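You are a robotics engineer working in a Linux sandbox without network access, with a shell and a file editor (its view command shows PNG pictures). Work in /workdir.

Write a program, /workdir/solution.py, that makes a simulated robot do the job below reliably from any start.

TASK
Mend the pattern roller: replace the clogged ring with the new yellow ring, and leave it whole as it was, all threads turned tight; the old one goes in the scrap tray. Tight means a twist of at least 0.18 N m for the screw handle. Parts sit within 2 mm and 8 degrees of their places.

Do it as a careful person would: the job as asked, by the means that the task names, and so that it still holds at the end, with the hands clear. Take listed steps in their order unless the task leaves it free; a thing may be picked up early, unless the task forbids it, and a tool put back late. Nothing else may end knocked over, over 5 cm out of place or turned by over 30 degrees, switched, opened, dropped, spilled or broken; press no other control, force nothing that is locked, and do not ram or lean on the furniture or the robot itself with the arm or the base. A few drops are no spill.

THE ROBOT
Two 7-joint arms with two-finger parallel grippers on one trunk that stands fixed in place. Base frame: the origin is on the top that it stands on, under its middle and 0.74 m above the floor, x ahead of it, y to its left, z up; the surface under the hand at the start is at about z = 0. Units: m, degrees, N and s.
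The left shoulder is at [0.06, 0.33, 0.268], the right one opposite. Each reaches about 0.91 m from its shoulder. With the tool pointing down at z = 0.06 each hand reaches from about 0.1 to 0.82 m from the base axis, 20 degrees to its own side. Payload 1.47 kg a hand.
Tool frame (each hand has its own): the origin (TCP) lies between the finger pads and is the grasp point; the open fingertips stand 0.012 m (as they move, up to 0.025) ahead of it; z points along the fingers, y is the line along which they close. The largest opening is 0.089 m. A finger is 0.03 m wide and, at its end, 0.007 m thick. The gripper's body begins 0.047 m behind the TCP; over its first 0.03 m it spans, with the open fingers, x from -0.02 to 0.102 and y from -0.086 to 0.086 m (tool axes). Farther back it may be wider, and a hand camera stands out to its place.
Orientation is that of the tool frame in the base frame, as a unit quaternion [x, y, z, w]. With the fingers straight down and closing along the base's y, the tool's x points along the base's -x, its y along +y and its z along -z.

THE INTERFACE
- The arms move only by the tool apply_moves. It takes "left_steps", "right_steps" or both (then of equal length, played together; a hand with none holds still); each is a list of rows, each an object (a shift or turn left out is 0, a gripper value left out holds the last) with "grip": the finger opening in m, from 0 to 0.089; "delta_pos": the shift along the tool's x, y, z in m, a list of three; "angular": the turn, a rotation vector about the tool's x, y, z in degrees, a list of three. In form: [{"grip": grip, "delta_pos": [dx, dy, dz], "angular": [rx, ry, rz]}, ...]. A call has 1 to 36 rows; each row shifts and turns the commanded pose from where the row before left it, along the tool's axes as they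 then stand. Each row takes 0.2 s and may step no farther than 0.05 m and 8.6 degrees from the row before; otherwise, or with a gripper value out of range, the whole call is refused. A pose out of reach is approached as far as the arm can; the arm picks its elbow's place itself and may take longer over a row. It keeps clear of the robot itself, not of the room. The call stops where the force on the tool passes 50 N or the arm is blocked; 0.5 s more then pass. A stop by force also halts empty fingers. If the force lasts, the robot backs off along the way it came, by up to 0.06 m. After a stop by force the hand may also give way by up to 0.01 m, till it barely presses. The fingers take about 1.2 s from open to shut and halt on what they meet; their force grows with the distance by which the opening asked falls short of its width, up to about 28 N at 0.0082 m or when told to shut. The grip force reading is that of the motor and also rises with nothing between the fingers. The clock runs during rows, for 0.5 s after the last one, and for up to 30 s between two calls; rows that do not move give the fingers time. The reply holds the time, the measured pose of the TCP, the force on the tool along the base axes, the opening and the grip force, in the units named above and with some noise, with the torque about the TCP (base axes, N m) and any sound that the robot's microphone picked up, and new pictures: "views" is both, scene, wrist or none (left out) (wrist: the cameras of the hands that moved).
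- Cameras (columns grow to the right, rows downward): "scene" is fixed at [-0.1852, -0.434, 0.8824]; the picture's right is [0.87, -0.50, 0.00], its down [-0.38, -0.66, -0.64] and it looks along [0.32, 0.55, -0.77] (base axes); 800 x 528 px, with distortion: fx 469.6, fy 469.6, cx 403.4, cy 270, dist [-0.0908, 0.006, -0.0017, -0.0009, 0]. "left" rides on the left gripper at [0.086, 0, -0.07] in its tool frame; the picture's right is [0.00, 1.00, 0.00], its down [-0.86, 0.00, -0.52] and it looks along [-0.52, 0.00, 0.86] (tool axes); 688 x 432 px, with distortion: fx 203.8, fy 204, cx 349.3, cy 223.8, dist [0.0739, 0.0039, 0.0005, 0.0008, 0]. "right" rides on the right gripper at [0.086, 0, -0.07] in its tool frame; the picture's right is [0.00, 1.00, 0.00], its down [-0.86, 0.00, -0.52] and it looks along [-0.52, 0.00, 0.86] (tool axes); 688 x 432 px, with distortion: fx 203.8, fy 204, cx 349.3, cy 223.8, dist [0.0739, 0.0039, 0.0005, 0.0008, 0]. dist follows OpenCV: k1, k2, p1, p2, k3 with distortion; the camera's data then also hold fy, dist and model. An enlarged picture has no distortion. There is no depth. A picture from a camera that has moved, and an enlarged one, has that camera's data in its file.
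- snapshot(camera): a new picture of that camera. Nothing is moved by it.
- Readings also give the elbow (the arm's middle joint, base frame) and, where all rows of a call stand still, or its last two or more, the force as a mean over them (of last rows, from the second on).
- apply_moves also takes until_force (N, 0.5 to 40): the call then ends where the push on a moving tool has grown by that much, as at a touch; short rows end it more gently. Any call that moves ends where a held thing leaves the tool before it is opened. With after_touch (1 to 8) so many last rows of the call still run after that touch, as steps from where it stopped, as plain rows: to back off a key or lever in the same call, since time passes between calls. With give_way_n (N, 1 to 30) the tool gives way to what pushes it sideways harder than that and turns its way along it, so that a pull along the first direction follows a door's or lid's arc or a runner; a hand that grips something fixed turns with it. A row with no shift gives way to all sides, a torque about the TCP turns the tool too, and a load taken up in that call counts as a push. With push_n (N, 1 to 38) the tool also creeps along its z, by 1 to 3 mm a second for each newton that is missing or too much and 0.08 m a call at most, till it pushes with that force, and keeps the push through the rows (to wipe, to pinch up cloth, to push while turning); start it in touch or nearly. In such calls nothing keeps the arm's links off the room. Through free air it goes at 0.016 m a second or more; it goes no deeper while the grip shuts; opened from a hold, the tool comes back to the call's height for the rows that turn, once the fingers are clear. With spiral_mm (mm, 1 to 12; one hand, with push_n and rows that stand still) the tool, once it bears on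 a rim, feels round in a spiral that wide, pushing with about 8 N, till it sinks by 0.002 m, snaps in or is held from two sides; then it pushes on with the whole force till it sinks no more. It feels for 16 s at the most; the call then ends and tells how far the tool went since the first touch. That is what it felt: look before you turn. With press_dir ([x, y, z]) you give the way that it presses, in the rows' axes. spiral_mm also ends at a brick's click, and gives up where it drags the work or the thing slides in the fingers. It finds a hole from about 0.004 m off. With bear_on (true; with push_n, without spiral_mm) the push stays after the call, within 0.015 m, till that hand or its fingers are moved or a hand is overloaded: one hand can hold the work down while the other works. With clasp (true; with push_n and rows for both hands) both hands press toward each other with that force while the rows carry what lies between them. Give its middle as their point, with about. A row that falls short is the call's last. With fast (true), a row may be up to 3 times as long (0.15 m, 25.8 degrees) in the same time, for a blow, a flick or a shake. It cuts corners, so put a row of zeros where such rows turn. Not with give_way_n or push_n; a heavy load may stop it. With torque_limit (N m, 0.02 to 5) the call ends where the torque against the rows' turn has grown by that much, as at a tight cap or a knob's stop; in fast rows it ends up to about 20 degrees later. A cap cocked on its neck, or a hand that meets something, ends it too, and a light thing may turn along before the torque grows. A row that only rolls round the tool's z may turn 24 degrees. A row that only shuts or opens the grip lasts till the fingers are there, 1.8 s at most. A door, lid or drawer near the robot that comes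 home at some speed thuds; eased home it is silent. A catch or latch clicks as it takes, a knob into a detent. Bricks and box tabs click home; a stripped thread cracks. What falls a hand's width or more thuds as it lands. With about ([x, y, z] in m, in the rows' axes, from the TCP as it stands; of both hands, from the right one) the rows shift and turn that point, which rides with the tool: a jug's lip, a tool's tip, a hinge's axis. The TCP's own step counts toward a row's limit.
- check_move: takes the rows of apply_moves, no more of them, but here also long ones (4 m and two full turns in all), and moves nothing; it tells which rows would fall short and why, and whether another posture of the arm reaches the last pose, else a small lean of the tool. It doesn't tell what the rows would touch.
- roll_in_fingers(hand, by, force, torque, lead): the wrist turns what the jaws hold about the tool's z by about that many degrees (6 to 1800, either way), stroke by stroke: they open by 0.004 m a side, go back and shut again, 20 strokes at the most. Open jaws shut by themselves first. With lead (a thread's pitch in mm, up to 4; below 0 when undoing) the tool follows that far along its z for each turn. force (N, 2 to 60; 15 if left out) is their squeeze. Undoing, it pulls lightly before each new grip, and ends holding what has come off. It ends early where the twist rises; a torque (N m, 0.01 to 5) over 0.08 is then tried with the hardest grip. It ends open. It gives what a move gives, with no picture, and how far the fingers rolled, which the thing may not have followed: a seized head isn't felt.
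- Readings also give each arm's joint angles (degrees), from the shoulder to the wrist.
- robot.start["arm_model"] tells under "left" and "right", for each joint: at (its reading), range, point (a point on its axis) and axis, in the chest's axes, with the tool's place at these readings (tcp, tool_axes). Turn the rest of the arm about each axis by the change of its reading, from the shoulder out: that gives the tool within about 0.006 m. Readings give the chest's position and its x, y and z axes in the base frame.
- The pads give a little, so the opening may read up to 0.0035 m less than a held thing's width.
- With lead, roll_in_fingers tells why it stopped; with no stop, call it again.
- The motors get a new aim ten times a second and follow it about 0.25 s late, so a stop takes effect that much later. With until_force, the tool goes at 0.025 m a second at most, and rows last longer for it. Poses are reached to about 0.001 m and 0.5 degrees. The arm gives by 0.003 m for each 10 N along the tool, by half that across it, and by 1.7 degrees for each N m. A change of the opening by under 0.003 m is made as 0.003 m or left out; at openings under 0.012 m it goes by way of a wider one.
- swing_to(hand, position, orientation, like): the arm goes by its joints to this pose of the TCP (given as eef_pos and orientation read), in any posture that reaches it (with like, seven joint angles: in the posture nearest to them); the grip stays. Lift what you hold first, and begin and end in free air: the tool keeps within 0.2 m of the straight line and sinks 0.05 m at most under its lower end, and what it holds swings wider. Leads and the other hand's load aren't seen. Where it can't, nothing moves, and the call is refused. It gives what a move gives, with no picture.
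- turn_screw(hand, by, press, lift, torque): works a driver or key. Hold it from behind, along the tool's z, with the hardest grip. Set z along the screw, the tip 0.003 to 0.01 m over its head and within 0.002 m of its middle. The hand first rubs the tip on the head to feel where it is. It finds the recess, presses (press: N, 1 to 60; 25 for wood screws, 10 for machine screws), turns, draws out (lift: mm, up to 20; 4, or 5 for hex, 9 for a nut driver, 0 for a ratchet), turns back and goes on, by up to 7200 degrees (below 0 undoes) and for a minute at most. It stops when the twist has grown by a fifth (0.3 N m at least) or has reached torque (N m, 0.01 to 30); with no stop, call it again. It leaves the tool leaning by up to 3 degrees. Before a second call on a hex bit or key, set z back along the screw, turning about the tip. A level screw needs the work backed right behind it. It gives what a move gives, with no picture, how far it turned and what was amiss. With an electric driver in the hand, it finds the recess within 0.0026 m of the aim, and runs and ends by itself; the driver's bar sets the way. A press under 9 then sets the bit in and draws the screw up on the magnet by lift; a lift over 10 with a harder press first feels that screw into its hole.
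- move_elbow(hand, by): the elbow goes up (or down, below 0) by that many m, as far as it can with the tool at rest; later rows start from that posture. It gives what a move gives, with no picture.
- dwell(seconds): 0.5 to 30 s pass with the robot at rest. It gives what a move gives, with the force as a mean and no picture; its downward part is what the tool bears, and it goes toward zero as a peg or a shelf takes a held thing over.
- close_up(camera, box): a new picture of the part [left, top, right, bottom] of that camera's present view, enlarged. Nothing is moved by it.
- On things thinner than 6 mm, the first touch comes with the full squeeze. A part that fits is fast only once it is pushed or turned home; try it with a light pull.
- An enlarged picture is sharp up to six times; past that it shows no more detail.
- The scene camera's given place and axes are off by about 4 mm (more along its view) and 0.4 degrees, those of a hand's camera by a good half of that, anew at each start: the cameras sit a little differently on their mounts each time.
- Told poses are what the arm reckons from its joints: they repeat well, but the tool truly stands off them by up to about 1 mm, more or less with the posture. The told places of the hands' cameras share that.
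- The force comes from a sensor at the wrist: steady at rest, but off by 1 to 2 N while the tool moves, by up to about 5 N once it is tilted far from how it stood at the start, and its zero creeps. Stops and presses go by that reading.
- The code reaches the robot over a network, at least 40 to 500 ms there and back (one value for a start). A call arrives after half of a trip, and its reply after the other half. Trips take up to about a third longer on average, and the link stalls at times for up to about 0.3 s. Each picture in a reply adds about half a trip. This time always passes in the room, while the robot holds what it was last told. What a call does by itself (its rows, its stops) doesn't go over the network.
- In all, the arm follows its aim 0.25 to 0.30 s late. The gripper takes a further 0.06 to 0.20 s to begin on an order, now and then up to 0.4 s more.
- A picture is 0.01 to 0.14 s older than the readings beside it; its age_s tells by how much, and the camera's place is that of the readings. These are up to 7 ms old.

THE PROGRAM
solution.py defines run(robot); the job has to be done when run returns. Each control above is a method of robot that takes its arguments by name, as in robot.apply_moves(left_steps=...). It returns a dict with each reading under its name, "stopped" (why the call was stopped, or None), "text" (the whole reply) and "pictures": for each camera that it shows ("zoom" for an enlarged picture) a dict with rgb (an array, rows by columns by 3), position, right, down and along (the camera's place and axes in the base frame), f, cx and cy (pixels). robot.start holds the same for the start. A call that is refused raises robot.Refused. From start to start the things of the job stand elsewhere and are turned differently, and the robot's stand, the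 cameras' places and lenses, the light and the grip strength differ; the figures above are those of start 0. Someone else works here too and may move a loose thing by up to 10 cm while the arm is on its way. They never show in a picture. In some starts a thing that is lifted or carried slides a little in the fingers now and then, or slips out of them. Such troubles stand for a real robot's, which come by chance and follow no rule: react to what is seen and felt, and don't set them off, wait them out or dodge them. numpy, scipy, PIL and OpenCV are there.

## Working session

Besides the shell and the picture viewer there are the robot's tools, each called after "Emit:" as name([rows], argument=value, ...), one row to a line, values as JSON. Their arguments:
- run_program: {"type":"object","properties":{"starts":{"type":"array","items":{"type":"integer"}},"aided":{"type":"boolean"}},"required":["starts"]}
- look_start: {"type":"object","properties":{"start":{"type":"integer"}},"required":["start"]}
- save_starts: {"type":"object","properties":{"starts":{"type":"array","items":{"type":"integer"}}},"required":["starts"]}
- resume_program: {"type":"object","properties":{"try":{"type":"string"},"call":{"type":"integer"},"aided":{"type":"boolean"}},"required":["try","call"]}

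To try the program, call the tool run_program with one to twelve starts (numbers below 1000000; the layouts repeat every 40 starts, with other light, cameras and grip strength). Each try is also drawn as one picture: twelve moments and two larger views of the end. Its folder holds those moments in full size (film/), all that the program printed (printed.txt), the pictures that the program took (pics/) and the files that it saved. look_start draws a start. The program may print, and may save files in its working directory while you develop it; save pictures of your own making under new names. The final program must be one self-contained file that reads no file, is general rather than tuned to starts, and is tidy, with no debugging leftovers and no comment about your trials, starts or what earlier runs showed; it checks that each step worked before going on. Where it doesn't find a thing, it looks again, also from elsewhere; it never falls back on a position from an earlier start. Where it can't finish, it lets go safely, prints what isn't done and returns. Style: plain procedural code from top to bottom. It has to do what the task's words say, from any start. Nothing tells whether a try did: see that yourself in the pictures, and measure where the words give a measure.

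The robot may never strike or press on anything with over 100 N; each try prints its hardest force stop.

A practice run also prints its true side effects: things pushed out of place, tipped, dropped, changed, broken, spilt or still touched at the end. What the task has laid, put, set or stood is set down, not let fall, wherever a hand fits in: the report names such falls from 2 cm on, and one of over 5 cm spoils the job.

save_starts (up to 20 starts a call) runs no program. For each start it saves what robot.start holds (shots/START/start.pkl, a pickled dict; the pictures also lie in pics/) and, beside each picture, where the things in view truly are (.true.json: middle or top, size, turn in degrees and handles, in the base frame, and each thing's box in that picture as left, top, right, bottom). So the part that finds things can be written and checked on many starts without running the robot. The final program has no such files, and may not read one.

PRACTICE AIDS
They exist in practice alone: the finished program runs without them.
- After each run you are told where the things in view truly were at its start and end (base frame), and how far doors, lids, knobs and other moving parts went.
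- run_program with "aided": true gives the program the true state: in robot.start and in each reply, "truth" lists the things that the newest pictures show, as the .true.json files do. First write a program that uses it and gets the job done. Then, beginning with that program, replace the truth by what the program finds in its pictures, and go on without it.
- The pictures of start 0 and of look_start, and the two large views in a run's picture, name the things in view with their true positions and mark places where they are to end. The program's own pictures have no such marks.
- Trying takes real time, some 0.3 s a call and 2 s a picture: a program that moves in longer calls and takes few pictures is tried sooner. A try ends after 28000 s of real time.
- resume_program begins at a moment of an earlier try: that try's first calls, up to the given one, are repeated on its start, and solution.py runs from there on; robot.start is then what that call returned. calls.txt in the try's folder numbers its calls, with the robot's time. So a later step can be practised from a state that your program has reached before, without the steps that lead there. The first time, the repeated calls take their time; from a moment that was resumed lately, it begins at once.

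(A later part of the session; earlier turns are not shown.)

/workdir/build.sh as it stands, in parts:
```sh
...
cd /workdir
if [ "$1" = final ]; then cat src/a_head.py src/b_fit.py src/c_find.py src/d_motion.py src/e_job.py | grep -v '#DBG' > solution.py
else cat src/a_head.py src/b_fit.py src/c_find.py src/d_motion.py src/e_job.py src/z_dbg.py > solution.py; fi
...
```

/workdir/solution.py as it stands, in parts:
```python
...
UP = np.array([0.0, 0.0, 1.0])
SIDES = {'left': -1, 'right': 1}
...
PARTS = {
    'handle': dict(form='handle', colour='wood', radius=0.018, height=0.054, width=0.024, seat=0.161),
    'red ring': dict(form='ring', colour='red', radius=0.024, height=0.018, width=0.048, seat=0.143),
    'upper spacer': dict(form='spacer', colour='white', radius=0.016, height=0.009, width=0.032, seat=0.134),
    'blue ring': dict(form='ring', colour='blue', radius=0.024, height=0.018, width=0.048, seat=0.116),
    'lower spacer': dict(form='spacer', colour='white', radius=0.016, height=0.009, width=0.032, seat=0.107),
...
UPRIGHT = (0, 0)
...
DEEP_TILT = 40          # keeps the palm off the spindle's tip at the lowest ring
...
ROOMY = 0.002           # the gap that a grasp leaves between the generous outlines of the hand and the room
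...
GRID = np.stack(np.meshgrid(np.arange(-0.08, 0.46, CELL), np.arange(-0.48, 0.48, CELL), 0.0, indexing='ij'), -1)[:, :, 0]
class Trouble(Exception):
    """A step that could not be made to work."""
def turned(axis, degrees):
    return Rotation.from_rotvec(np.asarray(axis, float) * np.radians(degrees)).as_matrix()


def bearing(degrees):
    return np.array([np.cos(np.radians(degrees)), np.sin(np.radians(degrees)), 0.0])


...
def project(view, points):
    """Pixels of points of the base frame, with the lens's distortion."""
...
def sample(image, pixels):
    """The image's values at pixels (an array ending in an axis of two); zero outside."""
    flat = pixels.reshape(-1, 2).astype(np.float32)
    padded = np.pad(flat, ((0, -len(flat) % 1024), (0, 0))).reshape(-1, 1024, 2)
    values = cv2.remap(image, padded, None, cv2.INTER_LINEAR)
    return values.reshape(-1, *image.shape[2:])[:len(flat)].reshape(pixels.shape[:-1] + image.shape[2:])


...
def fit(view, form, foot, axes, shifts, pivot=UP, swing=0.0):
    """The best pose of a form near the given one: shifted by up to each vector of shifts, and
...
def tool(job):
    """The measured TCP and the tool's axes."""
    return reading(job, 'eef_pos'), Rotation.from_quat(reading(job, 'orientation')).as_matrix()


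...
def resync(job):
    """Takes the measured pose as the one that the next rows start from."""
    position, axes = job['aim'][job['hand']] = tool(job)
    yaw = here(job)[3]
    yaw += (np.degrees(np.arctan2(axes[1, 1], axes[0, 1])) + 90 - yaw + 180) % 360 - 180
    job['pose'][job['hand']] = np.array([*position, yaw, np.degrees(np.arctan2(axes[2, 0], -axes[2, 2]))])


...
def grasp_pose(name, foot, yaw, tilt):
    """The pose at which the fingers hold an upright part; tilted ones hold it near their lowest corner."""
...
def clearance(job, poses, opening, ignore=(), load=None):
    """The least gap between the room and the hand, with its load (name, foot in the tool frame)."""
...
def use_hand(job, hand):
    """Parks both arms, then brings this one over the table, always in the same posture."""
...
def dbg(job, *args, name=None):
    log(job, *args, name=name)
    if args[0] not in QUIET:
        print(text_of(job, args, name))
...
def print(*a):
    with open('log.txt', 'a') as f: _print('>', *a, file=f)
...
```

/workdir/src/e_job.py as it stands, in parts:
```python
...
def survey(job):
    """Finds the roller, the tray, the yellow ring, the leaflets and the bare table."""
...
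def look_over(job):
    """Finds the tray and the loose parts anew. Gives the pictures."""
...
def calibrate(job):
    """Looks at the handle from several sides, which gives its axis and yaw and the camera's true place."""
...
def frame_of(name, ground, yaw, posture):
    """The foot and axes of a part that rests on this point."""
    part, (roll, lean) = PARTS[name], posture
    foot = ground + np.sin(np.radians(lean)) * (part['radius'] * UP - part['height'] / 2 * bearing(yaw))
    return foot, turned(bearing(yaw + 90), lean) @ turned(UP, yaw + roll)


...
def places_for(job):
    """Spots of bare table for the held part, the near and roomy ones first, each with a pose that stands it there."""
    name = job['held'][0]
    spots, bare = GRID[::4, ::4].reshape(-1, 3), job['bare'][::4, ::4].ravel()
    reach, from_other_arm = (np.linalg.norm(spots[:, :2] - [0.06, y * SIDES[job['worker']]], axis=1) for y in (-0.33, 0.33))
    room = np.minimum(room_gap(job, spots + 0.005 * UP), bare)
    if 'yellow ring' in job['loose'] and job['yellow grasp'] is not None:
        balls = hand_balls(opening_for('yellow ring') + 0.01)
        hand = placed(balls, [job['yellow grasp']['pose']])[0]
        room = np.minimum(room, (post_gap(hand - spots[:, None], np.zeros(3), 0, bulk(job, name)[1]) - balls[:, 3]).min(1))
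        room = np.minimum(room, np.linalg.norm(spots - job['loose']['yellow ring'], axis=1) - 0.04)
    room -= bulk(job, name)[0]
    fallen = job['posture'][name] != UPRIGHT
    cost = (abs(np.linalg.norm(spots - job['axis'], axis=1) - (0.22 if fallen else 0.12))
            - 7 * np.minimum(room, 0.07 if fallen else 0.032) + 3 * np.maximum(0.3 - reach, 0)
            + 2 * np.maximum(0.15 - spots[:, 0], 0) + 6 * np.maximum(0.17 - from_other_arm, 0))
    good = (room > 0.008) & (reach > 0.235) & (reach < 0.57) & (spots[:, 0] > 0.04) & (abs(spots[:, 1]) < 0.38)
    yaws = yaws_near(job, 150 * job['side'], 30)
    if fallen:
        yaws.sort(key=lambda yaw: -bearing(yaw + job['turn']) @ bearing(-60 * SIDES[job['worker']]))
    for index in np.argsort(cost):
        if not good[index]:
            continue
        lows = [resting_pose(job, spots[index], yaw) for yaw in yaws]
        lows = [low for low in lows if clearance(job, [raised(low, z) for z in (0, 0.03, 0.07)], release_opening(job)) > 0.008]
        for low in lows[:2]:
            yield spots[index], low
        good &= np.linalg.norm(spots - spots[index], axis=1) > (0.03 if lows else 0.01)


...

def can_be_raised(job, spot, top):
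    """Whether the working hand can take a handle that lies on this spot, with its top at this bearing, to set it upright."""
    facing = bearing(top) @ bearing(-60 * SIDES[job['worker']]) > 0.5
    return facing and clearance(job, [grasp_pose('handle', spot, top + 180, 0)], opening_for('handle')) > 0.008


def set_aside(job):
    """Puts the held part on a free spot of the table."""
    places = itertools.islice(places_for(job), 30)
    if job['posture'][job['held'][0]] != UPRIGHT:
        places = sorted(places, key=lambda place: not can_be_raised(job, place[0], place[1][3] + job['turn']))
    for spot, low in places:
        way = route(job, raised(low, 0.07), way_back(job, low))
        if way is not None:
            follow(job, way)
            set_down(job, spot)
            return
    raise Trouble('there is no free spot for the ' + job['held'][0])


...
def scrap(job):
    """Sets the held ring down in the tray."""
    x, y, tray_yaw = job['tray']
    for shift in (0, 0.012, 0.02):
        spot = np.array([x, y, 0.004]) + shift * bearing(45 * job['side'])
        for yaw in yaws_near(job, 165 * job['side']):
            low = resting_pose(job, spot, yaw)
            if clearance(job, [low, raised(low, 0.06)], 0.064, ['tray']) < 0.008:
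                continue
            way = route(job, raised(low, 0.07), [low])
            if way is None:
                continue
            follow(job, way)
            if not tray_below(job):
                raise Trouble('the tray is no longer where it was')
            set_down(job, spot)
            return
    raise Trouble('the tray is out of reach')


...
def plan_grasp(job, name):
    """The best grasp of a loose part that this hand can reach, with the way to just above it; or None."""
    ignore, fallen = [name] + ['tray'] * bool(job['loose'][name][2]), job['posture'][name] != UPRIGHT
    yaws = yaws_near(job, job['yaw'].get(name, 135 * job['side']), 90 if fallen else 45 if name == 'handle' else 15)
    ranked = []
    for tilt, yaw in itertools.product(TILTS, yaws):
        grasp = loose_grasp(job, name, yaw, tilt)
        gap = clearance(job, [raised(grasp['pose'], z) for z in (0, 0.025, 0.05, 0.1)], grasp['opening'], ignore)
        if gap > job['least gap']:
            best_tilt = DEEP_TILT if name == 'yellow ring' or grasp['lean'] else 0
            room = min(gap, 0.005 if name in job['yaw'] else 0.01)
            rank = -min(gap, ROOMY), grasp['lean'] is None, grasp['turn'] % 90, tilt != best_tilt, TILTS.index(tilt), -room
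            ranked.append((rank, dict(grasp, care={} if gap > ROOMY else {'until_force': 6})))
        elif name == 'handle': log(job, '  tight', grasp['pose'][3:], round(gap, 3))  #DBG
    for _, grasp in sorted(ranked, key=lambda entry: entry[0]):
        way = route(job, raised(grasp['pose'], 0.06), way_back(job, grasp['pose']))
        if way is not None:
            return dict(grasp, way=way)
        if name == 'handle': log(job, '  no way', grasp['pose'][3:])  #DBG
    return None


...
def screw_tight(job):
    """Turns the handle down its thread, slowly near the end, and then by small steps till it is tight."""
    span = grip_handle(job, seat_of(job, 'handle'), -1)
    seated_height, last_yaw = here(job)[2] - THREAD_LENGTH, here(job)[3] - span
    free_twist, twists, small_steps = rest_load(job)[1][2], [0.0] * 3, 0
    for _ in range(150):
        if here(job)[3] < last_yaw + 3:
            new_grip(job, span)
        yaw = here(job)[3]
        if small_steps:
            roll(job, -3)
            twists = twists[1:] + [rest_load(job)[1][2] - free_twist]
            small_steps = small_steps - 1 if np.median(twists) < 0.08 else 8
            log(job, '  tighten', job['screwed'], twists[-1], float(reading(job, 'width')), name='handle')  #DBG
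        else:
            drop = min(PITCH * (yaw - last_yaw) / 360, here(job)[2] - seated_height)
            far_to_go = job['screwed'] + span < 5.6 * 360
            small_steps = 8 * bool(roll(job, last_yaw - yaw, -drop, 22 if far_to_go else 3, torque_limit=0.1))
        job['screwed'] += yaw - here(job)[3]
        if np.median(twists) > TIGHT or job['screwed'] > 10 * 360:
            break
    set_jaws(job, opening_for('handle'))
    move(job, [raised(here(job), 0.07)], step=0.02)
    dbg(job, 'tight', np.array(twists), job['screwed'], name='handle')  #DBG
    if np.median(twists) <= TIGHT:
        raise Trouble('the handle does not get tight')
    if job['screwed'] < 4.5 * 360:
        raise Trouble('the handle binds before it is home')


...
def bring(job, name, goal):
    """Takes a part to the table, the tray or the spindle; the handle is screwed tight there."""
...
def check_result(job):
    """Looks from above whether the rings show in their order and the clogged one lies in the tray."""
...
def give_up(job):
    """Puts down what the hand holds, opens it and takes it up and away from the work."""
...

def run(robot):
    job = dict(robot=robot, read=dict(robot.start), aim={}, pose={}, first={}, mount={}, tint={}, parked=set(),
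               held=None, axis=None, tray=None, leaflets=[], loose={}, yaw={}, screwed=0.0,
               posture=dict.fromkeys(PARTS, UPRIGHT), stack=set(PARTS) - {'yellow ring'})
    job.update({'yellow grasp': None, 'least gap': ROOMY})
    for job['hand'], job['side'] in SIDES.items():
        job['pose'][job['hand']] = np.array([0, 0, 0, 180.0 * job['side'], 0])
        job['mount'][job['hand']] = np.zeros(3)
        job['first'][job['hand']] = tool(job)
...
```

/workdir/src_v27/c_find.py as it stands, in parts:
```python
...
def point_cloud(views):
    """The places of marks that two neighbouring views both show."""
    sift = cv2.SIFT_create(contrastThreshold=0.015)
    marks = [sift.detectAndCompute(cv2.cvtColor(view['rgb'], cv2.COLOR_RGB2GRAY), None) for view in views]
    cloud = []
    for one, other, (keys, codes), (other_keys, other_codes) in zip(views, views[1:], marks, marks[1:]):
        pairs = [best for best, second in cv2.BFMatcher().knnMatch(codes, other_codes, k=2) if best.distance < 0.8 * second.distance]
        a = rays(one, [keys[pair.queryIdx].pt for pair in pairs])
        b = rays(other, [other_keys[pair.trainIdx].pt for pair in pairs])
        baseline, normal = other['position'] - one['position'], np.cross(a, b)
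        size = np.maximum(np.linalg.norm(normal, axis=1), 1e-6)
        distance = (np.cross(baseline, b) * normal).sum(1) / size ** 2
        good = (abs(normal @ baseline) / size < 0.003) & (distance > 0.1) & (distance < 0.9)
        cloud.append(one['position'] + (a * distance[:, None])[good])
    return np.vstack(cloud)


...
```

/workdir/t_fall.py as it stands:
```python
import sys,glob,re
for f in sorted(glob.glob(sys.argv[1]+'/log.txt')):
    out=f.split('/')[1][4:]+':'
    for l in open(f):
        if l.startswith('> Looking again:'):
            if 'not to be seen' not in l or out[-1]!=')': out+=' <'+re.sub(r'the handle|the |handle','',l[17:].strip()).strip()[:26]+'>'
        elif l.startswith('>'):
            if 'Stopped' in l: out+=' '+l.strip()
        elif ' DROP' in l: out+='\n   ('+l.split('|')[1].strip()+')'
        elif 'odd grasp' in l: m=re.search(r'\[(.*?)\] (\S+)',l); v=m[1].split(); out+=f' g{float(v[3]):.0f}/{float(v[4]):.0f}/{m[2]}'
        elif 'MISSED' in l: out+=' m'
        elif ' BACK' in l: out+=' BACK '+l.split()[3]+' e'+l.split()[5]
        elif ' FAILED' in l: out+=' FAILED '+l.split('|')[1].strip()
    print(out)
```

Emit:
run_program(starts=[31,2,4,8,13,18,22,27,33,36], aided=true)

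```text
start 31: the program ran to its end; ended at 466 s after 252 calls; force stops 0; side effects: none; picture: runs/036_start31/film.png
truly, at the start (base frame, m): green ring middle [0.18, 0.09, 0.071], turned -90.0 degrees; spacer middle [0.18, 0.09, 0.084], turned -90.0 degrees; yellow ring middle [0.23, -0.036, 0.009], turned 21.0 degrees; spacer middle [0.18, 0.09, 0.111], turned -90.0 degrees; blue ring middle [0.18, 0.09, 0.125], turned -90.0 degrees; spacer middle [0.18, 0.09, 0.138], turned -90.0 degrees; red ring middle [0.18, 0.09, 0.152], turned -90.0 degrees; screw handle middle [0.18, 0.09, 0.188], turned -90.0 degrees; clogged ring middle [0.18, 0.09, 0.098], turned -90.0 degrees; scrap top [0.24, -0.157, 0.004], turned 145.0 degrees; pattern roller leaflet middle [0.463, 0.192, 0.133], turned -104.0 degrees
truly, at the end (base frame, m): green ring middle [0.18, 0.09, 0.071], turned -88.0 degrees; spacer middle [0.18, 0.09, 0.084], turned -88.0 degrees; yellow ring middle [0.23, -0.036, 0.009], turned 21.0 degrees; spacer middle [0.18, 0.09, 0.111], turned -88.0 degrees; blue ring middle [0.18, 0.09, 0.125], turned -88.0 degrees; spacer middle [0.18, 0.09, 0.138], turned -88.0 degrees; red ring middle [0.18, 0.09, 0.152], turned -88.0 degrees; screw handle middle [0.18, 0.09, 0.195], turned 135.0 degrees; clogged ring middle [0.18, 0.09, 0.098], turned -88.0 degrees; scrap top [0.24, -0.157, 0.004], turned 145.0 degrees; roller spindle middle [0.18, 0.09, 0.091], turned -88.0 degrees; pattern roller leaflet middle [0.463, 0.192, 0.133], turned -104.0 degrees; scrap tray middle [0.24, -0.157, 0.011], turned 145.0 degrees; jumbo hangtag middle [0.175, 0.87, 0.017], turned -90.0 degrees; round tile middle [0.12, 0.72, 0.006], turned -90.0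 degrees; oblong tile middle [0.2, 0.72, 0.006], turned -55.0 degrees

start 2: the program ran to its end; ended at 632 s after 376 calls; force stops 0; side effects: none; picture: runs/036_start2/film.png
truly, at the start (base frame, m): green ring middle [0.18, 0.04, 0.071], turned -90.0 degrees; yellow ring middle [0.249, 0.125, 0.009], turned -46.0 degrees; blue ring middle [0.18, 0.04, 0.125], turned -90.0 degrees; red ring middle [0.18, 0.04, 0.152], turned -90.0 degrees; screw handle middle [0.18, 0.04, 0.188], turned -90.0 degrees; clogged ring middle [0.18, 0.04, 0.098], turned -90.0 degrees; scrap top [0.271, -0.12, 0.004], turned 113.0 degrees; pattern roller leaflet middle [0.49, -0.043, 0.133], turned -93.0 degrees; scrap tray middle [0.271, -0.12, 0.011], turned 113.0 degrees; roller spindle middle [0.18, 0.04, 0.091], turned -90.0 degrees
truly, at the end (base frame, m): green ring middle [0.18, 0.04, 0.071], turned -89.0 degrees; spacer middle [0.18, 0.04, 0.084], turned -89.0 degrees; yellow ring middle [0.249, 0.125, 0.009], turned -46.0 degrees; blue ring middle [0.18, 0.04, 0.125], turned -89.0 degrees; red ring middle [0.18, 0.04, 0.152], turned -89.0 degrees; screw handle middle [0.35, 0.03, 0.027], turned 116.0 degrees; clogged ring middle [0.18, 0.04, 0.098], turned -89.0 degrees; scrap top [0.271, -0.12, 0.004], turned 113.0 degrees; pattern roller leaflet middle [0.49, -0.043, 0.133], turned -93.0 degrees; roller spindle middle [0.18, 0.04, 0.091], turned -89.0 degrees; scrap tray middle [0.271, -0.12, 0.011], turned 113.0 degrees; jumbo hangtag middle [0.175, 0.82, 0.017], turned -90.0 degrees; round tile middle [0.12, 0.67, 0.006], turned -90.0 degrees; oblong tile middle [0.2, 0.67, 0.006], turned -55.0 degrees; square tile middle [0.12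, 0.6, 0.006], turned -65.0 degrees; arched tile middle [0.2, 0.6, 0.006], turned -110.0 degrees

start 4: the program ran to its end; ended at 292 s after 171 calls; force stops 0; side effects: none; picture: runs/036_start4/film.png
truly, at the start (base frame, m): green ring middle [0.18, 0.14, 0.071], turned -90.0 degrees; yellow ring middle [0.245, 0.065, 0.009], turned 161.0 degrees; blue ring middle [0.18, 0.14, 0.125], turned -90.0 degrees; red ring middle [0.18, 0.14, 0.152], turned -90.0 degrees; screw handle middle [0.18, 0.14, 0.188], turned -90.0 degrees; clogged ring middle [0.18, 0.14, 0.098], turned -90.0 degrees; scrap top [0.249, -0.068, 0.004], turned -75.0 degrees; pattern roller leaflet middle [0.467, 0.192, 0.133], turned -81.0 degrees; triangular tile middle [0.202, 0.631, 0.006], turned -70.0 degrees; scrap tray middle [0.249, -0.068, 0.011], turned -75.0 degrees; roller spindle middle [0.18, 0.14, 0.091], turned -90.0 degrees; arched tile middle [0.2, 0.7, 0.006], turned -110.0 degrees
truly, at the end (base frame, m): green ring middle [0.18, 0.14, 0.071], turned -89.0 degrees; yellow ring middle [0.245, 0.065, 0.009], turned 161.0 degrees; blue ring middle [0.18, 0.14, 0.125], turned -89.0 degrees; red ring middle [0.18, 0.14, 0.152], turned -89.0 degrees; screw handle middle [0.18, 0.14, 0.195], turned 110.0 degrees; clogged ring middle [0.18, 0.14, 0.098], turned -89.0 degrees; scrap top [0.249, -0.068, 0.004], turned -75.0 degrees; roller spindle middle [0.18, 0.14, 0.091], turned -89.0 degrees; scrap tray middle [0.249, -0.068, 0.011], turned -75.0 degrees; pattern roller leaflet middle [0.467, 0.192, 0.133], turned -81.0 degrees; oblong tile middle [0.2, 0.77, 0.006], turned -55.0 degrees; square tile middle [0.12, 0.7, 0.006], turned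 -65.0 degrees; arched tile middle [0.2, 0.7, 0.006], turned -110.0 degrees; jumbo hangtag middle [0.175, 0.92, 0.017], turned -90.0 degrees; oval tile middle [0.12, 0.63, 0.006], turned -120.0 degrees; triangular tile middle [0.202, 0.631, 0.006], turned -70.0 degrees

start 8: the program ran to its end; ended at 416 s after 209 calls; force stops 0; side effects: none; picture: runs/036_start8/film.png
truly, at the start (base frame, m): green ring middle [0.13, 0.14, 0.071], turned -90.0 degrees; yellow ring middle [0.221, 0.148, 0.009], turned 21.0 degrees; blue ring middle [0.13, 0.14, 0.125], turned -90.0 degrees; red ring middle [0.13, 0.14, 0.152], turned -90.0 degrees; screw handle middle [0.13, 0.14, 0.188], turned -90.0 degrees; clogged ring middle [0.13, 0.14, 0.098], turned -90.0 degrees; scrap top [0.08, -0.16, 0.004], turned -90.0 degrees; pattern roller leaflet middle [0.411, 0.228, 0.133], turned -97.0 degrees; roller spindle middle [0.13, 0.14, 0.091], turned -90.0 degrees
truly, at the end (base frame, m): green ring middle [0.13, 0.14, 0.071], turned -88.0 degrees; yellow ring middle [0.221, 0.148, 0.009], turned 20.0 degrees; blue ring middle [0.13, 0.14, 0.125], turned -88.0 degrees; red ring middle [0.13, 0.14, 0.152], turned -88.0 degrees; screw handle middle [0.13, 0.14, 0.195], turned 46.0 degrees; clogged ring middle [0.13, 0.14, 0.098], turned -88.0 degrees; scrap top [0.08, -0.16, 0.004], turned -90.0 degrees; roller spindle middle [0.13, 0.14, 0.091], turned -88.0 degrees; pattern roller leaflet middle [0.411, 0.228, 0.133], turned -97.0 degrees; oblong tile middle [0.15, 0.77, 0.006], turned -55.0 degrees; round tile middle [0.07, 0.77, 0.006], turned -90.0 degrees; scrap tray middle [0.08, -0.16, 0.011], turned -90.0 degrees; arched tile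 middle [0.15, 0.7, 0.006], turned -110.0 degrees; jumbo hangtag middle [0.125, 0.92, 0.017], turned -90.0 degrees; square tile middle [0.07, 0.7, 0.006], turned -65.0 degrees; triangular tile middle [0.152, 0.631, 0.006], turned -70.0 degrees

start 13: the program ran to its end; ended at 469 s after 277 calls; force stops 0; side effects: none; picture: runs/036_start13/film.png
truly, at the start (base frame, m): green ring middle [0.18, 0.09, 0.071], turned -90.0 degrees; yellow ring middle [0.29, -0.003, 0.009], turned 81.0 degrees; blue ring middle [0.18, 0.09, 0.125], turned -90.0 degrees; red ring middle [0.18, 0.09, 0.152], turned -90.0 degrees; screw handle middle [0.18, 0.09, 0.188], turned -90.0 degrees; clogged ring middle [0.18, 0.09, 0.098], turned -90.0 degrees; scrap top [0.2, -0.123, 0.004], turned -57.0 degrees; pattern roller leaflet middle [0.45, -0.028, 0.133], turned -89.0 degrees; scrap tray middle [0.2, -0.123, 0.011], turned -57.0 degrees
truly, at the end (base frame, m): green ring middle [0.18, 0.09, 0.071], turned -89.0 degrees; yellow ring middle [0.317, -0.06, 0.009], turned 78.0 degrees; blue ring middle [0.18, 0.09, 0.125], turned -89.0 degrees; red ring middle [0.18, 0.09, 0.152], turned -89.0 degrees; screw handle middle [0.18, 0.09, 0.195], turned 75.0 degrees; clogged ring middle [0.18, 0.09, 0.098], turned -89.0 degrees; scrap top [0.2, -0.123, 0.004], turned -57.0 degrees; scrap tray middle [0.2, -0.123, 0.011], turned -57.0 degrees; pattern roller leaflet middle [0.45, -0.028, 0.133], turned -89.0 degrees; jumbo hangtag middle [0.175, 0.87, 0.017], turned -90.0 degrees; round tile middle [0.12, 0.72, 0.006], turned -90.0 degrees; oblong tile middle [0.2, 0.72, 0.006], turned -55.0 degrees; square tile middle [0.12, 0.65, 0.006],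 turned -65.0 degrees; arched tile middle [0.2, 0.65, 0.006], turned -110.0 degrees; oval tile middle [0.12, 0.58, 0.006], turned -120.0 degrees; triangular tile middle [0.202, 0.581, 0.006], turned -70.0 degrees

start 18: the program ran to its end; ended at 545 s after 266 calls; force stops 0; side effects: none; picture: runs/036_start18/film.png
truly, at the start (base frame, m): green ring middle [0.18, 0.09, 0.071], turned -90.0 degrees; spacer middle [0.18, 0.09, 0.084], turned -90.0 degrees; yellow ring middle [0.011, 0.101, 0.009], turned 66.0 degrees; spacer middle [0.18, 0.09, 0.111], turned -90.0 degrees; blue ring middle [0.18, 0.09, 0.125], turned -90.0 degrees; spacer middle [0.18, 0.09, 0.138], turned -90.0 degrees; red ring middle [0.18, 0.09, 0.152], turned -90.0 degrees; screw handle middle [0.18, 0.09, 0.188], turned -90.0 degrees; clogged ring middle [0.18, 0.09, 0.098], turned -90.0 degrees; scrap top [0.209, -0.021, 0.004], turned 8.0 degrees; pattern roller leaflet middle [0.466, 0.022, 0.133], turned -91.0 degrees; triangular tile middle [0.202, 0.581, 0.006], turned -70.0 degrees; roller spindle middle [0.18, 0.09, 0.091], turned -90.0 degrees; arched tile middle [0.2, 0.65, 0.006], turned -110.0 degrees; scrap tray middle [0.209, -0.021, 0.011], turned 8.0 degrees; oval tile middle [0.12, 0.58, 0.006], turned -120.0 degrees
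truly, at the end (base frame, m): green ring middle [0.18, 0.09, 0.071], turned -88.0 degrees; spacer middle [0.18, 0.09, 0.084], turned -88.0 degrees; yellow ring middle [0.011, 0.101, 0.009], turned 66.0 degrees; spacer middle [0.18, 0.09, 0.111], turned -88.0 degrees; blue ring middle [0.18, 0.09, 0.125], turned -88.0 degrees; spacer middle [0.18, 0.09, 0.138], turned -88.0 degrees; red ring middle [0.18, 0.09, 0.152], turned -88.0 degrees; screw handle middle [0.18, 0.09, 0.195], turned -90.0 degrees; clogged ring middle [0.18, 0.09, 0.098], turned -88.0 degrees; scrap top [0.209, -0.021, 0.004], turned 8.0 degrees; roller spindle middle [0.18, 0.09, 0.091], turned -88.0 degrees; scrap tray middle [0.209, -0.021, 0.011], turned 8.0 degrees; pattern roller leaflet middle [0.467, 0.023, 0.133], turned -91.0 degrees; jumbo hangtag middle [0.175, 0.87, 0.017], turned -90.0 degrees; round tile middle [0.12, 0.72, 0.006], turned -90.0 degrees; oblong tile middle [0.2, 0.72, 0.006], turned -55.0 degrees

start 22: the program ran to its end; ended at 471 s after 238 calls; force stops 0; side effects: none; picture: runs/036_start22/film.png
truly, at the start (base frame, m): green ring middle [0.13, 0.14, 0.071], turned -90.0 degrees; yellow ring middle [0.229, 0.0, 0.009], turned 173.0 degrees; blue ring middle [0.13, 0.14, 0.125], turned -90.0 degrees; red ring middle [0.13, 0.14, 0.152], turned -90.0 degrees; screw handle middle [0.13, 0.14, 0.188], turned -90.0 degrees; clogged ring middle [0.13, 0.14, 0.098], turned -90.0 degrees; pattern roller leaflet middle [0.451, 0.009, 0.133], turned -92.0 degrees; roller spindle middle [0.13, 0.14, 0.091], turned -90.0 degrees; triangular tile middle [0.152, 0.631, 0.006], turned -70.0 degrees
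truly, at the end (base frame, m): green ring middle [0.13, 0.14, 0.071], turned -88.0 degrees; yellow ring middle [0.229, 0.0, 0.009], turned 173.0 degrees; blue ring middle [0.13, 0.14, 0.125], turned -88.0 degrees; red ring middle [0.13, 0.14, 0.152], turned -88.0 degrees; screw handle middle [0.13, 0.14, 0.195], turned 164.0 degrees; clogged ring middle [0.13, 0.14, 0.098], turned -88.0 degrees; scrap top [0.08, -0.16, 0.004], turned -90.0 degrees; roller spindle middle [0.13, 0.14, 0.091], turned -88.0 degrees; pattern roller leaflet middle [0.451, 0.009, 0.133], turned -92.0 degrees; oblong tile middle [0.15, 0.77, 0.006], turned -55.0 degrees; scrap tray middle [0.08, -0.16, 0.011], turned -90.0 degrees; round tile middle [0.07, 0.77, 0.006], turned -90.0 degrees; arched tile middle [0.15, 0.7, 0.006], turned -110.0 degrees; jumbo hangtag middle [0.125, 0.92, 0.017], turned -90.0 degrees; square tile middle [0.07, 0.7, 0.006], turned -65.0 degrees; triangular tile middle [0.152, 0.631, 0.006], turned -70.0 degrees

start 27: the program ran to its end; ended at 432 s after 254 calls; force stops 0; side effects: none; picture: runs/036_start27/film.png
truly, at the start (base frame, m): green ring middle [0.18, 0.09, 0.071], turned -90.0 degrees; yellow ring middle [0.252, -0.029, 0.009], turned 5.0 degrees; blue ring middle [0.18, 0.09, 0.125], turned -90.0 degrees; red ring middle [0.18, 0.09, 0.152], turned -90.0 degrees; screw handle middle [0.18, 0.09, 0.188], turned -90.0 degrees; clogged ring middle [0.18, 0.09, 0.098], turned -90.0 degrees; scrap top [0.226, -0.163, 0.004], turned -88.0 degrees; pattern roller leaflet middle [0.448, 0.009, 0.133], turned -103.0 degrees; roller spindle middle [0.18, 0.09, 0.091], turned -90.0 degrees; scrap tray middle [0.226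, -0.163, 0.011], turned -88.0 degrees
truly, at the end (base frame, m): green ring middle [0.18, 0.09, 0.071], turned -88.0 degrees; yellow ring middle [0.252, -0.029, 0.009], turned 5.0 degrees; blue ring middle [0.18, 0.09, 0.125], turned -88.0 degrees; red ring middle [0.18, 0.09, 0.152], turned -88.0 degrees; screw handle middle [0.18, 0.09, 0.195], turned 75.0 degrees; clogged ring middle [0.18, 0.09, 0.098], turned -88.0 degrees; scrap top [0.226, -0.163, 0.004], turned -88.0 degrees; roller spindle middle [0.18, 0.09, 0.091], turned -88.0 degrees; pattern roller leaflet middle [0.448, 0.009, 0.133], turned -103.0 degrees; scrap tray middle [0.226, -0.163, 0.011], turned -88.0 degrees; jumbo hangtag middle [0.175, 0.87, 0.017], turned -90.0 degrees; oblong tile middle [0.2, 0.72, 0.006], turned -55.0 degrees; arched tile middle [0.2, 0.65, 0.006], turned -110.0 degrees; triangular tile middle [0.202, 0.581, 0.006], turned -70.0 degrees

start 33: the program ran to its end; ended at 902 s after 395 calls; force stops 0; side effects: pr scrap is still touched; picture: runs/036_start33/film.png
truly, at the start (base frame, m): green ring middle [0.18, 0.14, 0.071], turned -90.0 degrees; spacer middle [0.18, 0.14, 0.084], turned -90.0 degrees; yellow ring middle [0.029, 0.13, 0.009], turned -130.0 degrees; spacer middle [0.18, 0.14, 0.111], turned -90.0 degrees; blue ring middle [0.18, 0.14, 0.125], turned -90.0 degrees; red ring middle [0.18, 0.14, 0.152], turned -90.0 degrees; screw handle middle [0.18, 0.14, 0.188], turned -90.0 degrees; clogged ring middle [0.18, 0.14, 0.098], turned -90.0 degrees; scrap top [0.13, -0.16, 0.004], turned -90.0 degrees; pattern roller leaflet middle [0.426, 0.025, 0.133], turned -95.0 degrees; triangular tile middle [0.202,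 0.631, 0.006], turned -70.0 degrees; roller spindle middle [0.18, 0.14, 0.091], turned -90.0 degrees; arched tile middle [0.2, 0.7, 0.006], turned -110.0 degrees; oval tile middle [0.12, 0.63, 0.006], turned -120.0 degrees; square tile middle [0.12, 0.7, 0.006], turned -65.0 degrees
truly, at the end (base frame, m): green ring middle [0.18, 0.14, 0.071], turned -88.0 degrees; spacer middle [0.18, 0.14, 0.084], turned -88.0 degrees; yellow ring middle [0.029, 0.13, 0.009], turned -130.0 degrees; spacer middle [0.18, 0.14, 0.111], turned -88.0 degrees; blue ring middle [0.18, 0.14, 0.125], turned -88.0 degrees; red ring middle [0.18, 0.14, 0.152], turned -88.0 degrees; screw handle middle [0.125, -0.081, 0.015], turned 74.0 degrees; clogged ring middle [0.18, 0.14, 0.098], turned -88.0 degrees; scrap top [0.129, -0.162, 0.004], turned -90.0 degrees; scrap tray middle [0.129, -0.162, 0.011], turned -90.0 degrees; roller spindle middle [0.18, 0.14, 0.091], turned -88.0 degrees; pattern roller leaflet middle [0.426, 0.025, 0.133], turned -95.0 degrees; spacer strip middle [0.055, -0.425, 0.017], turned -90.0 degrees; green page middle [0.22, -0.435, 0.018], turned -90.0 degrees; round tile middle [0.12, 0.77, 0.006], turned -90.0 degrees; oblong tile middle [0.2, 0.77, 0.006], turned -55.0 degrees

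start 36: the program ran to its end; ended at 741 s after 468 calls; force stops 0; side effects: none; picture: runs/036_start36/film.png
truly, at the start (base frame, m): green ring middle [0.18, 0.14, 0.071], turned -90.0 degrees; yellow ring middle [0.282, -0.027, 0.009], turned -12.0 degrees; blue ring middle [0.18, 0.14, 0.125], turned -90.0 degrees; red ring middle [0.18, 0.14, 0.152], turned -90.0 degrees; screw handle middle [0.18, 0.14, 0.188], turned -90.0 degrees; clogged ring middle [0.18, 0.14, 0.098], turned -90.0 degrees; scrap top [0.13, -0.16, 0.004], turned -90.0 degrees; pattern roller leaflet middle [0.471, 0.061, 0.133], turned -80.0 degrees; roller spindle middle [0.18, 0.14, 0.091], turned -90.0 degrees
truly, at the end (base frame, m): green ring middle [0.18, 0.14, 0.071], turned -88.0 degrees; yellow ring middle [0.282, -0.027, 0.009], turned -12.0 degrees; blue ring middle [0.18, 0.14, 0.125], turned -88.0 degrees; red ring middle [0.18, 0.14, 0.152], turned -88.0 degrees; screw handle middle [0.294, -0.152, 0.016], turned -146.0 degrees; clogged ring middle [0.18, 0.14, 0.098], turned -88.0 degrees; scrap top [0.13, -0.16, 0.004], turned -90.0 degrees; scrap tray middle [0.13, -0.16, 0.011], turned -90.0 degrees; pattern roller leaflet middle [0.473, 0.061, 0.133], turned -80.0 degrees; green page middle [0.22, -0.435, 0.018], turned -90.0 degrees; roller spindle middle [0.18, 0.14, 0.091], turned -88.0 degrees; spacer strip middle [0.055, -0.425, 0.017], turned -90.0 degrees; blue page middle [0.22, -0.525, 0.018], turned -90.0 degrees; round tile middle [0.12, 0.77, 0.006], turned -90.0 degrees; oblong tile middle [0.2, 0.77, 0.006], turned -55.0 degrees; square tile middle [0.12, 0.7, 0.006], turned -65.0 degrees
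```

```bash
cd /workdir; python t_fall.py 'runs/036_*' | cut -c1-420
```

```text
start13:
   ([0.272, 0.045, 0.015] y90.0 t97) g89/0/None <slipped out of fingers> g85/0/None <has to be laid where it ca> g119/0/-97 BACK 241 e0.35
start18:
   ([0.361, 0.257, 0.016] y-7.0 t94) <neither hand can get at> g178/-20/None <has to be laid where it ca> g91/40/-95 BACK 289 e0.34
start2:
   ([0.35, 0.03, 0.027] y116.0 t180) <is no longer where it was> <is no longer where it was> <is no longer where it was> <is no longer where it was> <is no longer where it was> <is no longer where it was> <is no longer where it was> <is no longer where it was> FAILED [0.35, 0.03, 0.027] y116.0 t180
start22:
   ([0.209, 0.067, 0.015] y78.0 t97) g78/0/None <has to be laid where it ca> g120/0/-97 BACK 204 e0.24
start27:
   ([0.226, 0.236, 0.015] y-35.0 t97) g55/0/-97 <hand cannot get to spindle> g90/0/-97 m BACK 191 e0.39
start31:
   ([0.2, 0.409, 0.015] y-95.0 t97) g-94/40/-97 g-30/40/-97 BACK 216 e0.39
start33:
   ([0.125, -0.081, 0.015] y74.0 t97) <neither hand can get at> g74/-20/None <fingers did not get round> g74/-20/None <fingers did not get round> g74/-20/None <fingers did not get round> g74/0/None <fingers did not get round> g74/0/None <fingers did not get round> g74/-20/None <fingers did not get round> g74/-20/None <fingers did not get round> FAILED [0.125, -0.081, 0.015] y74.0 t97
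start36:
   ([0.325, 0.151, 0.016] y88.0 t94) g174/0/None <has to be laid where it ca> g120/0/-95 <hand cannot get to spindle> g120/0/-95 <hand cannot get to spindle> g121/0/-95 <hand cannot get to spindle> g120/0/-95 <hand cannot get to spindle> g120/0/-95 <hand cannot get to spindle> g120/0/-95 <hand cannot get to spindle> g120/0/-95 <hand cannot get to spindle> FAILED [0.294, -0.152, 0.016] y-146.0 t94
start4:
   ([0.184, 0.06, 0.027] y60.0 t0) g61/40/0 BACK 65 e0.38
start8:
   ([0.272, 0.097, 0.015] y151.0 t97) <neither hand can get at> g61/40/-97 BACK 172 e0.29
```

```bash
cd /workdir; python - <<'E'
p='src/e_job.py'; s=open(p).read()
old=s[s.index("def can_be_raised("):s.index("    for spot, low in places:")]
new='''def raising_grasps(job, spot, top):
    """How many ways the working hand has to set upright a handle that lies on this spot with its top at this bearing."""
    if bearing(top) @ bearing(-60 * SIDES[job['worker']]) < 0.5:
        return 0
    return sum(clearance(job, [grasp_pose('blue ring', spot, top + 180, tilt)], 0.04) > 0.008 for tilt in (0, DEEP_TILT))


def set_aside(job):
    """Puts the held part on a free spot of the table."""
    places = itertools.islice(places_for(job), 30)
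    if job['posture'][job['held'][0]] != UPRIGHT:
        places = sorted(places, key=lambda place: -raising_grasps(job, place[0], place[1][3] + job['turn']))
'''
s=s.replace(old,new)
s=s.replace("job['yellow grasp']","job['yellow_grasp']").replace("job['least gap']","job['least_gap']")
old=s[s.index("def run(robot):"):]
new='''def prepare(job):
    """Finds everything, chooses the working hand and measures the roller; if that fails, the other hand looks."""
    for looker in ('right', 'left', 'right'):
        try:
            use_hand(job, looker)
            survey(job)
            job['worker'] = 'right' if job['axis'][1] > 0 else 'left'
            if job['worker'] != looker:
                use_hand(job, job['worker'])
                look_over(job)
            calibrate(job)
            job['yellow_grasp'] = plan_grasp(job, 'yellow ring') if 'yellow ring' in job['loose'] else None
            return
        except (Trouble, job['robot'].Refused) as trouble:
            print('Looking again:', trouble)
    raise Trouble('the work could not be made out')


def run(robot):
    job = dict(robot=robot, read=dict(robot.start), aim={}, pose={}, first={}, mount={}, tint={}, parked=set(),
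               held=None, axis=None, tray=None, leaflets=[], loose={}, yaw={}, screwed=0.0, least_gap=ROOMY,
               posture=dict.fromkeys(PARTS, UPRIGHT), stack=set(PARTS) - {'yellow ring'})
    for job['hand'], job['side'] in SIDES.items():
        job['pose'][job['hand']] = np.array([0, 0, 0, 180.0 * job['side'], 0])
        job['mount'][job['hand']] = np.zeros(3)
        job['first'][job['hand']] = tool(job)
        resync(job)
    above = ['handle', 'red ring', 'upper spacer', 'blue ring', 'lower spacer']
    steps = [(name, 'table') for name in above] + [('clogged ring', 'tray')]
    steps += [(name, 'spindle') for name in ['yellow ring'] + above[::-1]]
    try:
        prepare(job)
        while steps:
            bring(job, *steps[0])
            steps.pop(0)
        check_result(job)
        print('The roller is mended: the yellow ring is in, the handle is tight, the clogged ring is in the tray.')
    except (Trouble, robot.Refused) as trouble:
        print('Stopped:', trouble)
        for name, goal in steps:
            print('Not done:', name, 'to the', goal)
        give_up(job)
'''
s=s.replace(old,new)
s=s.replace("    dbg(job, 'tight', np.array(twists), job['screwed'], name='handle')  #DBG\n","    print('The handle took', round(job['screwed'] / 360, 1), 'turns and a twist of', round(float(np.median(twists)), 2), 'N m.')\n")
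open(p,'w').write(s)
p='src/c_find.py'; s=open(p).read()
s=s.replace("    cloud = []\n","    cloud = [np.zeros((0, 3))]\n")
s=s.replace("""        pairs = [best for best, second in cv2.BFMatcher().knnMatch(codes, other_codes, k=2) if best.distance < 0.8 * second.distance]
""","""        matches = cv2.BFMatcher().knnMatch(codes, other_codes, k=2) if min(len(keys), len(other_keys)) > 1 else []
        pairs = [best for best, second in matches if best.distance < 0.8 * second.distance]
        if not pairs:
            continue
""")
open(p,'w').write(s)
E
./build.sh final; python -m pyflakes solution.py 2>&1 | head; awk 'length>128{print FILENAME": "FNR": "length}' solution.py; grep -nE "dbg|log\(job|keep\(|truth|open\(" solution.py
```

```text
1379 solution.py
python3.13: No module named pyflakes
solution.py: 205: 134
solution.py: 245: 137
solution.py: 250: 133
solution.py: 753: 130
solution.py: 1122: 134
```

```bash
cd /workdir; for n in 205 245 250 753 1122; do sed -n ${n}p solution.py; done; python - <<'E'
import ast,collections
t=ast.parse(open('/workdir/solution.py').read())
use=collections.Counter(n.id for n in ast.walk(t) if isinstance(n,ast.Name) and isinstance(n.ctx,ast.Load))
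for n in t.body:
    if isinstance(n,ast.FunctionDef):
        if not use[n.name]: print('unused fn',n.name)
        st={x.id for x in ast.walk(n) if isinstance(x,ast.Name) and isinstance(x.ctx,ast.Store)}|{a.arg for a in n.args.args}
        ld={x.id for x in ast.walk(n) if isinstance(x,ast.Name) and isinstance(x.ctx,ast.Load)}
        if st-ld-{'_'}: print(n.name,'unused vars',st-ld-{'_'})
    if isinstance(n,ast.Assign) and not use[n.targets[0].id]: print('unused const',n.targets[0].id)
E
```

```text
               'grey': [(-light - 0.45) / 2, 0.14 - abs(a), b - 0.02, 0.3 - b], 'white': [2 * (b - 0.05), 0.15 - abs(a), light + 0.5],
    return np.mean([sample(image, project(view, GRID + toward @ turned(UP, angle) + z * UP)) for angle in (-65, -30, 0, 30, 65)], axis=0)
    levels = (('green', 0.069, 0.023), ('blue', 0.123, 0.023), ('red', 0.152, 0.023), ('wood', 0.178, 0.011), ('wood', 0.207, 0.011))
        score, foot, axes = fit(view, part['form'], *frame_of(name, ground, 0, (roll, lean)), np.eye(3)[:2] * reach, UP, swing_by)
    hops = [(0, 0)] + [(0.0018, d) for d in (0, 180, 60, 240, 120, 300)] + [(0.0036, d) for d in (0, 180, 90, 270, 45, 225, 135, 315)]
scrap unused vars {'tray_yaw'}
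unused fn run
```

```bash
cd /workdir; python - <<'E'
p='src/c_find.py'; s=open(p).read()
s=s.replace("""0.3 - b], 'white': [2 * (b - 0.05), 0.15 - abs(a), light + 0.5],
               'table': [""","""0.3 - b],
               'white': [2 * (b - 0.05), 0.15 - abs(a), light + 0.5], 'table': [""")
s=s.replace("""    return np.mean([sample(image, project(view, GRID + toward @ turned(UP, angle) + z * UP)) for angle in (-65, -30, 0, 30, 65)], axis=0)""",
"""    sides = [GRID + toward @ turned(UP, angle) + z * UP for angle in (-65, -30, 0, 30, 65)]
    return np.mean([sample(image, project(view, side)) for side in sides], axis=0)""")
s=s.replace("""('red', 0.152, 0.023), ('wood', 0.178""","""('red', 0.152, 0.023),
              ('wood', 0.178""")
open(p,'w').write(s)
p='src/e_job.py'; s=open(p).read()
s=s.replace("""        score, foot, axes = fit(view, part['form'], *frame_of(name, ground, 0, (roll, lean)), np.eye(3)[:2] * reach, UP, swing_by)""",
"""        foot, axes = frame_of(name, ground, 0, (roll, lean))
        score, foot, axes = fit(view, part['form'], foot, axes, np.eye(3)[:2] * reach, UP, swing_by)""")
s=s.replace("""240, 120, 300)] + [(0.0036, d)""","""240, 120, 300)]
    hops += [(0.0036, d)""")
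s=s.replace("    x, y, tray_yaw = job['tray']\n","    x, y, _ = job['tray']\n")
open(p,'w').write(s)
E
./build.sh final; cp solution.py final_a.py
```

```text
1383 solution.py
```

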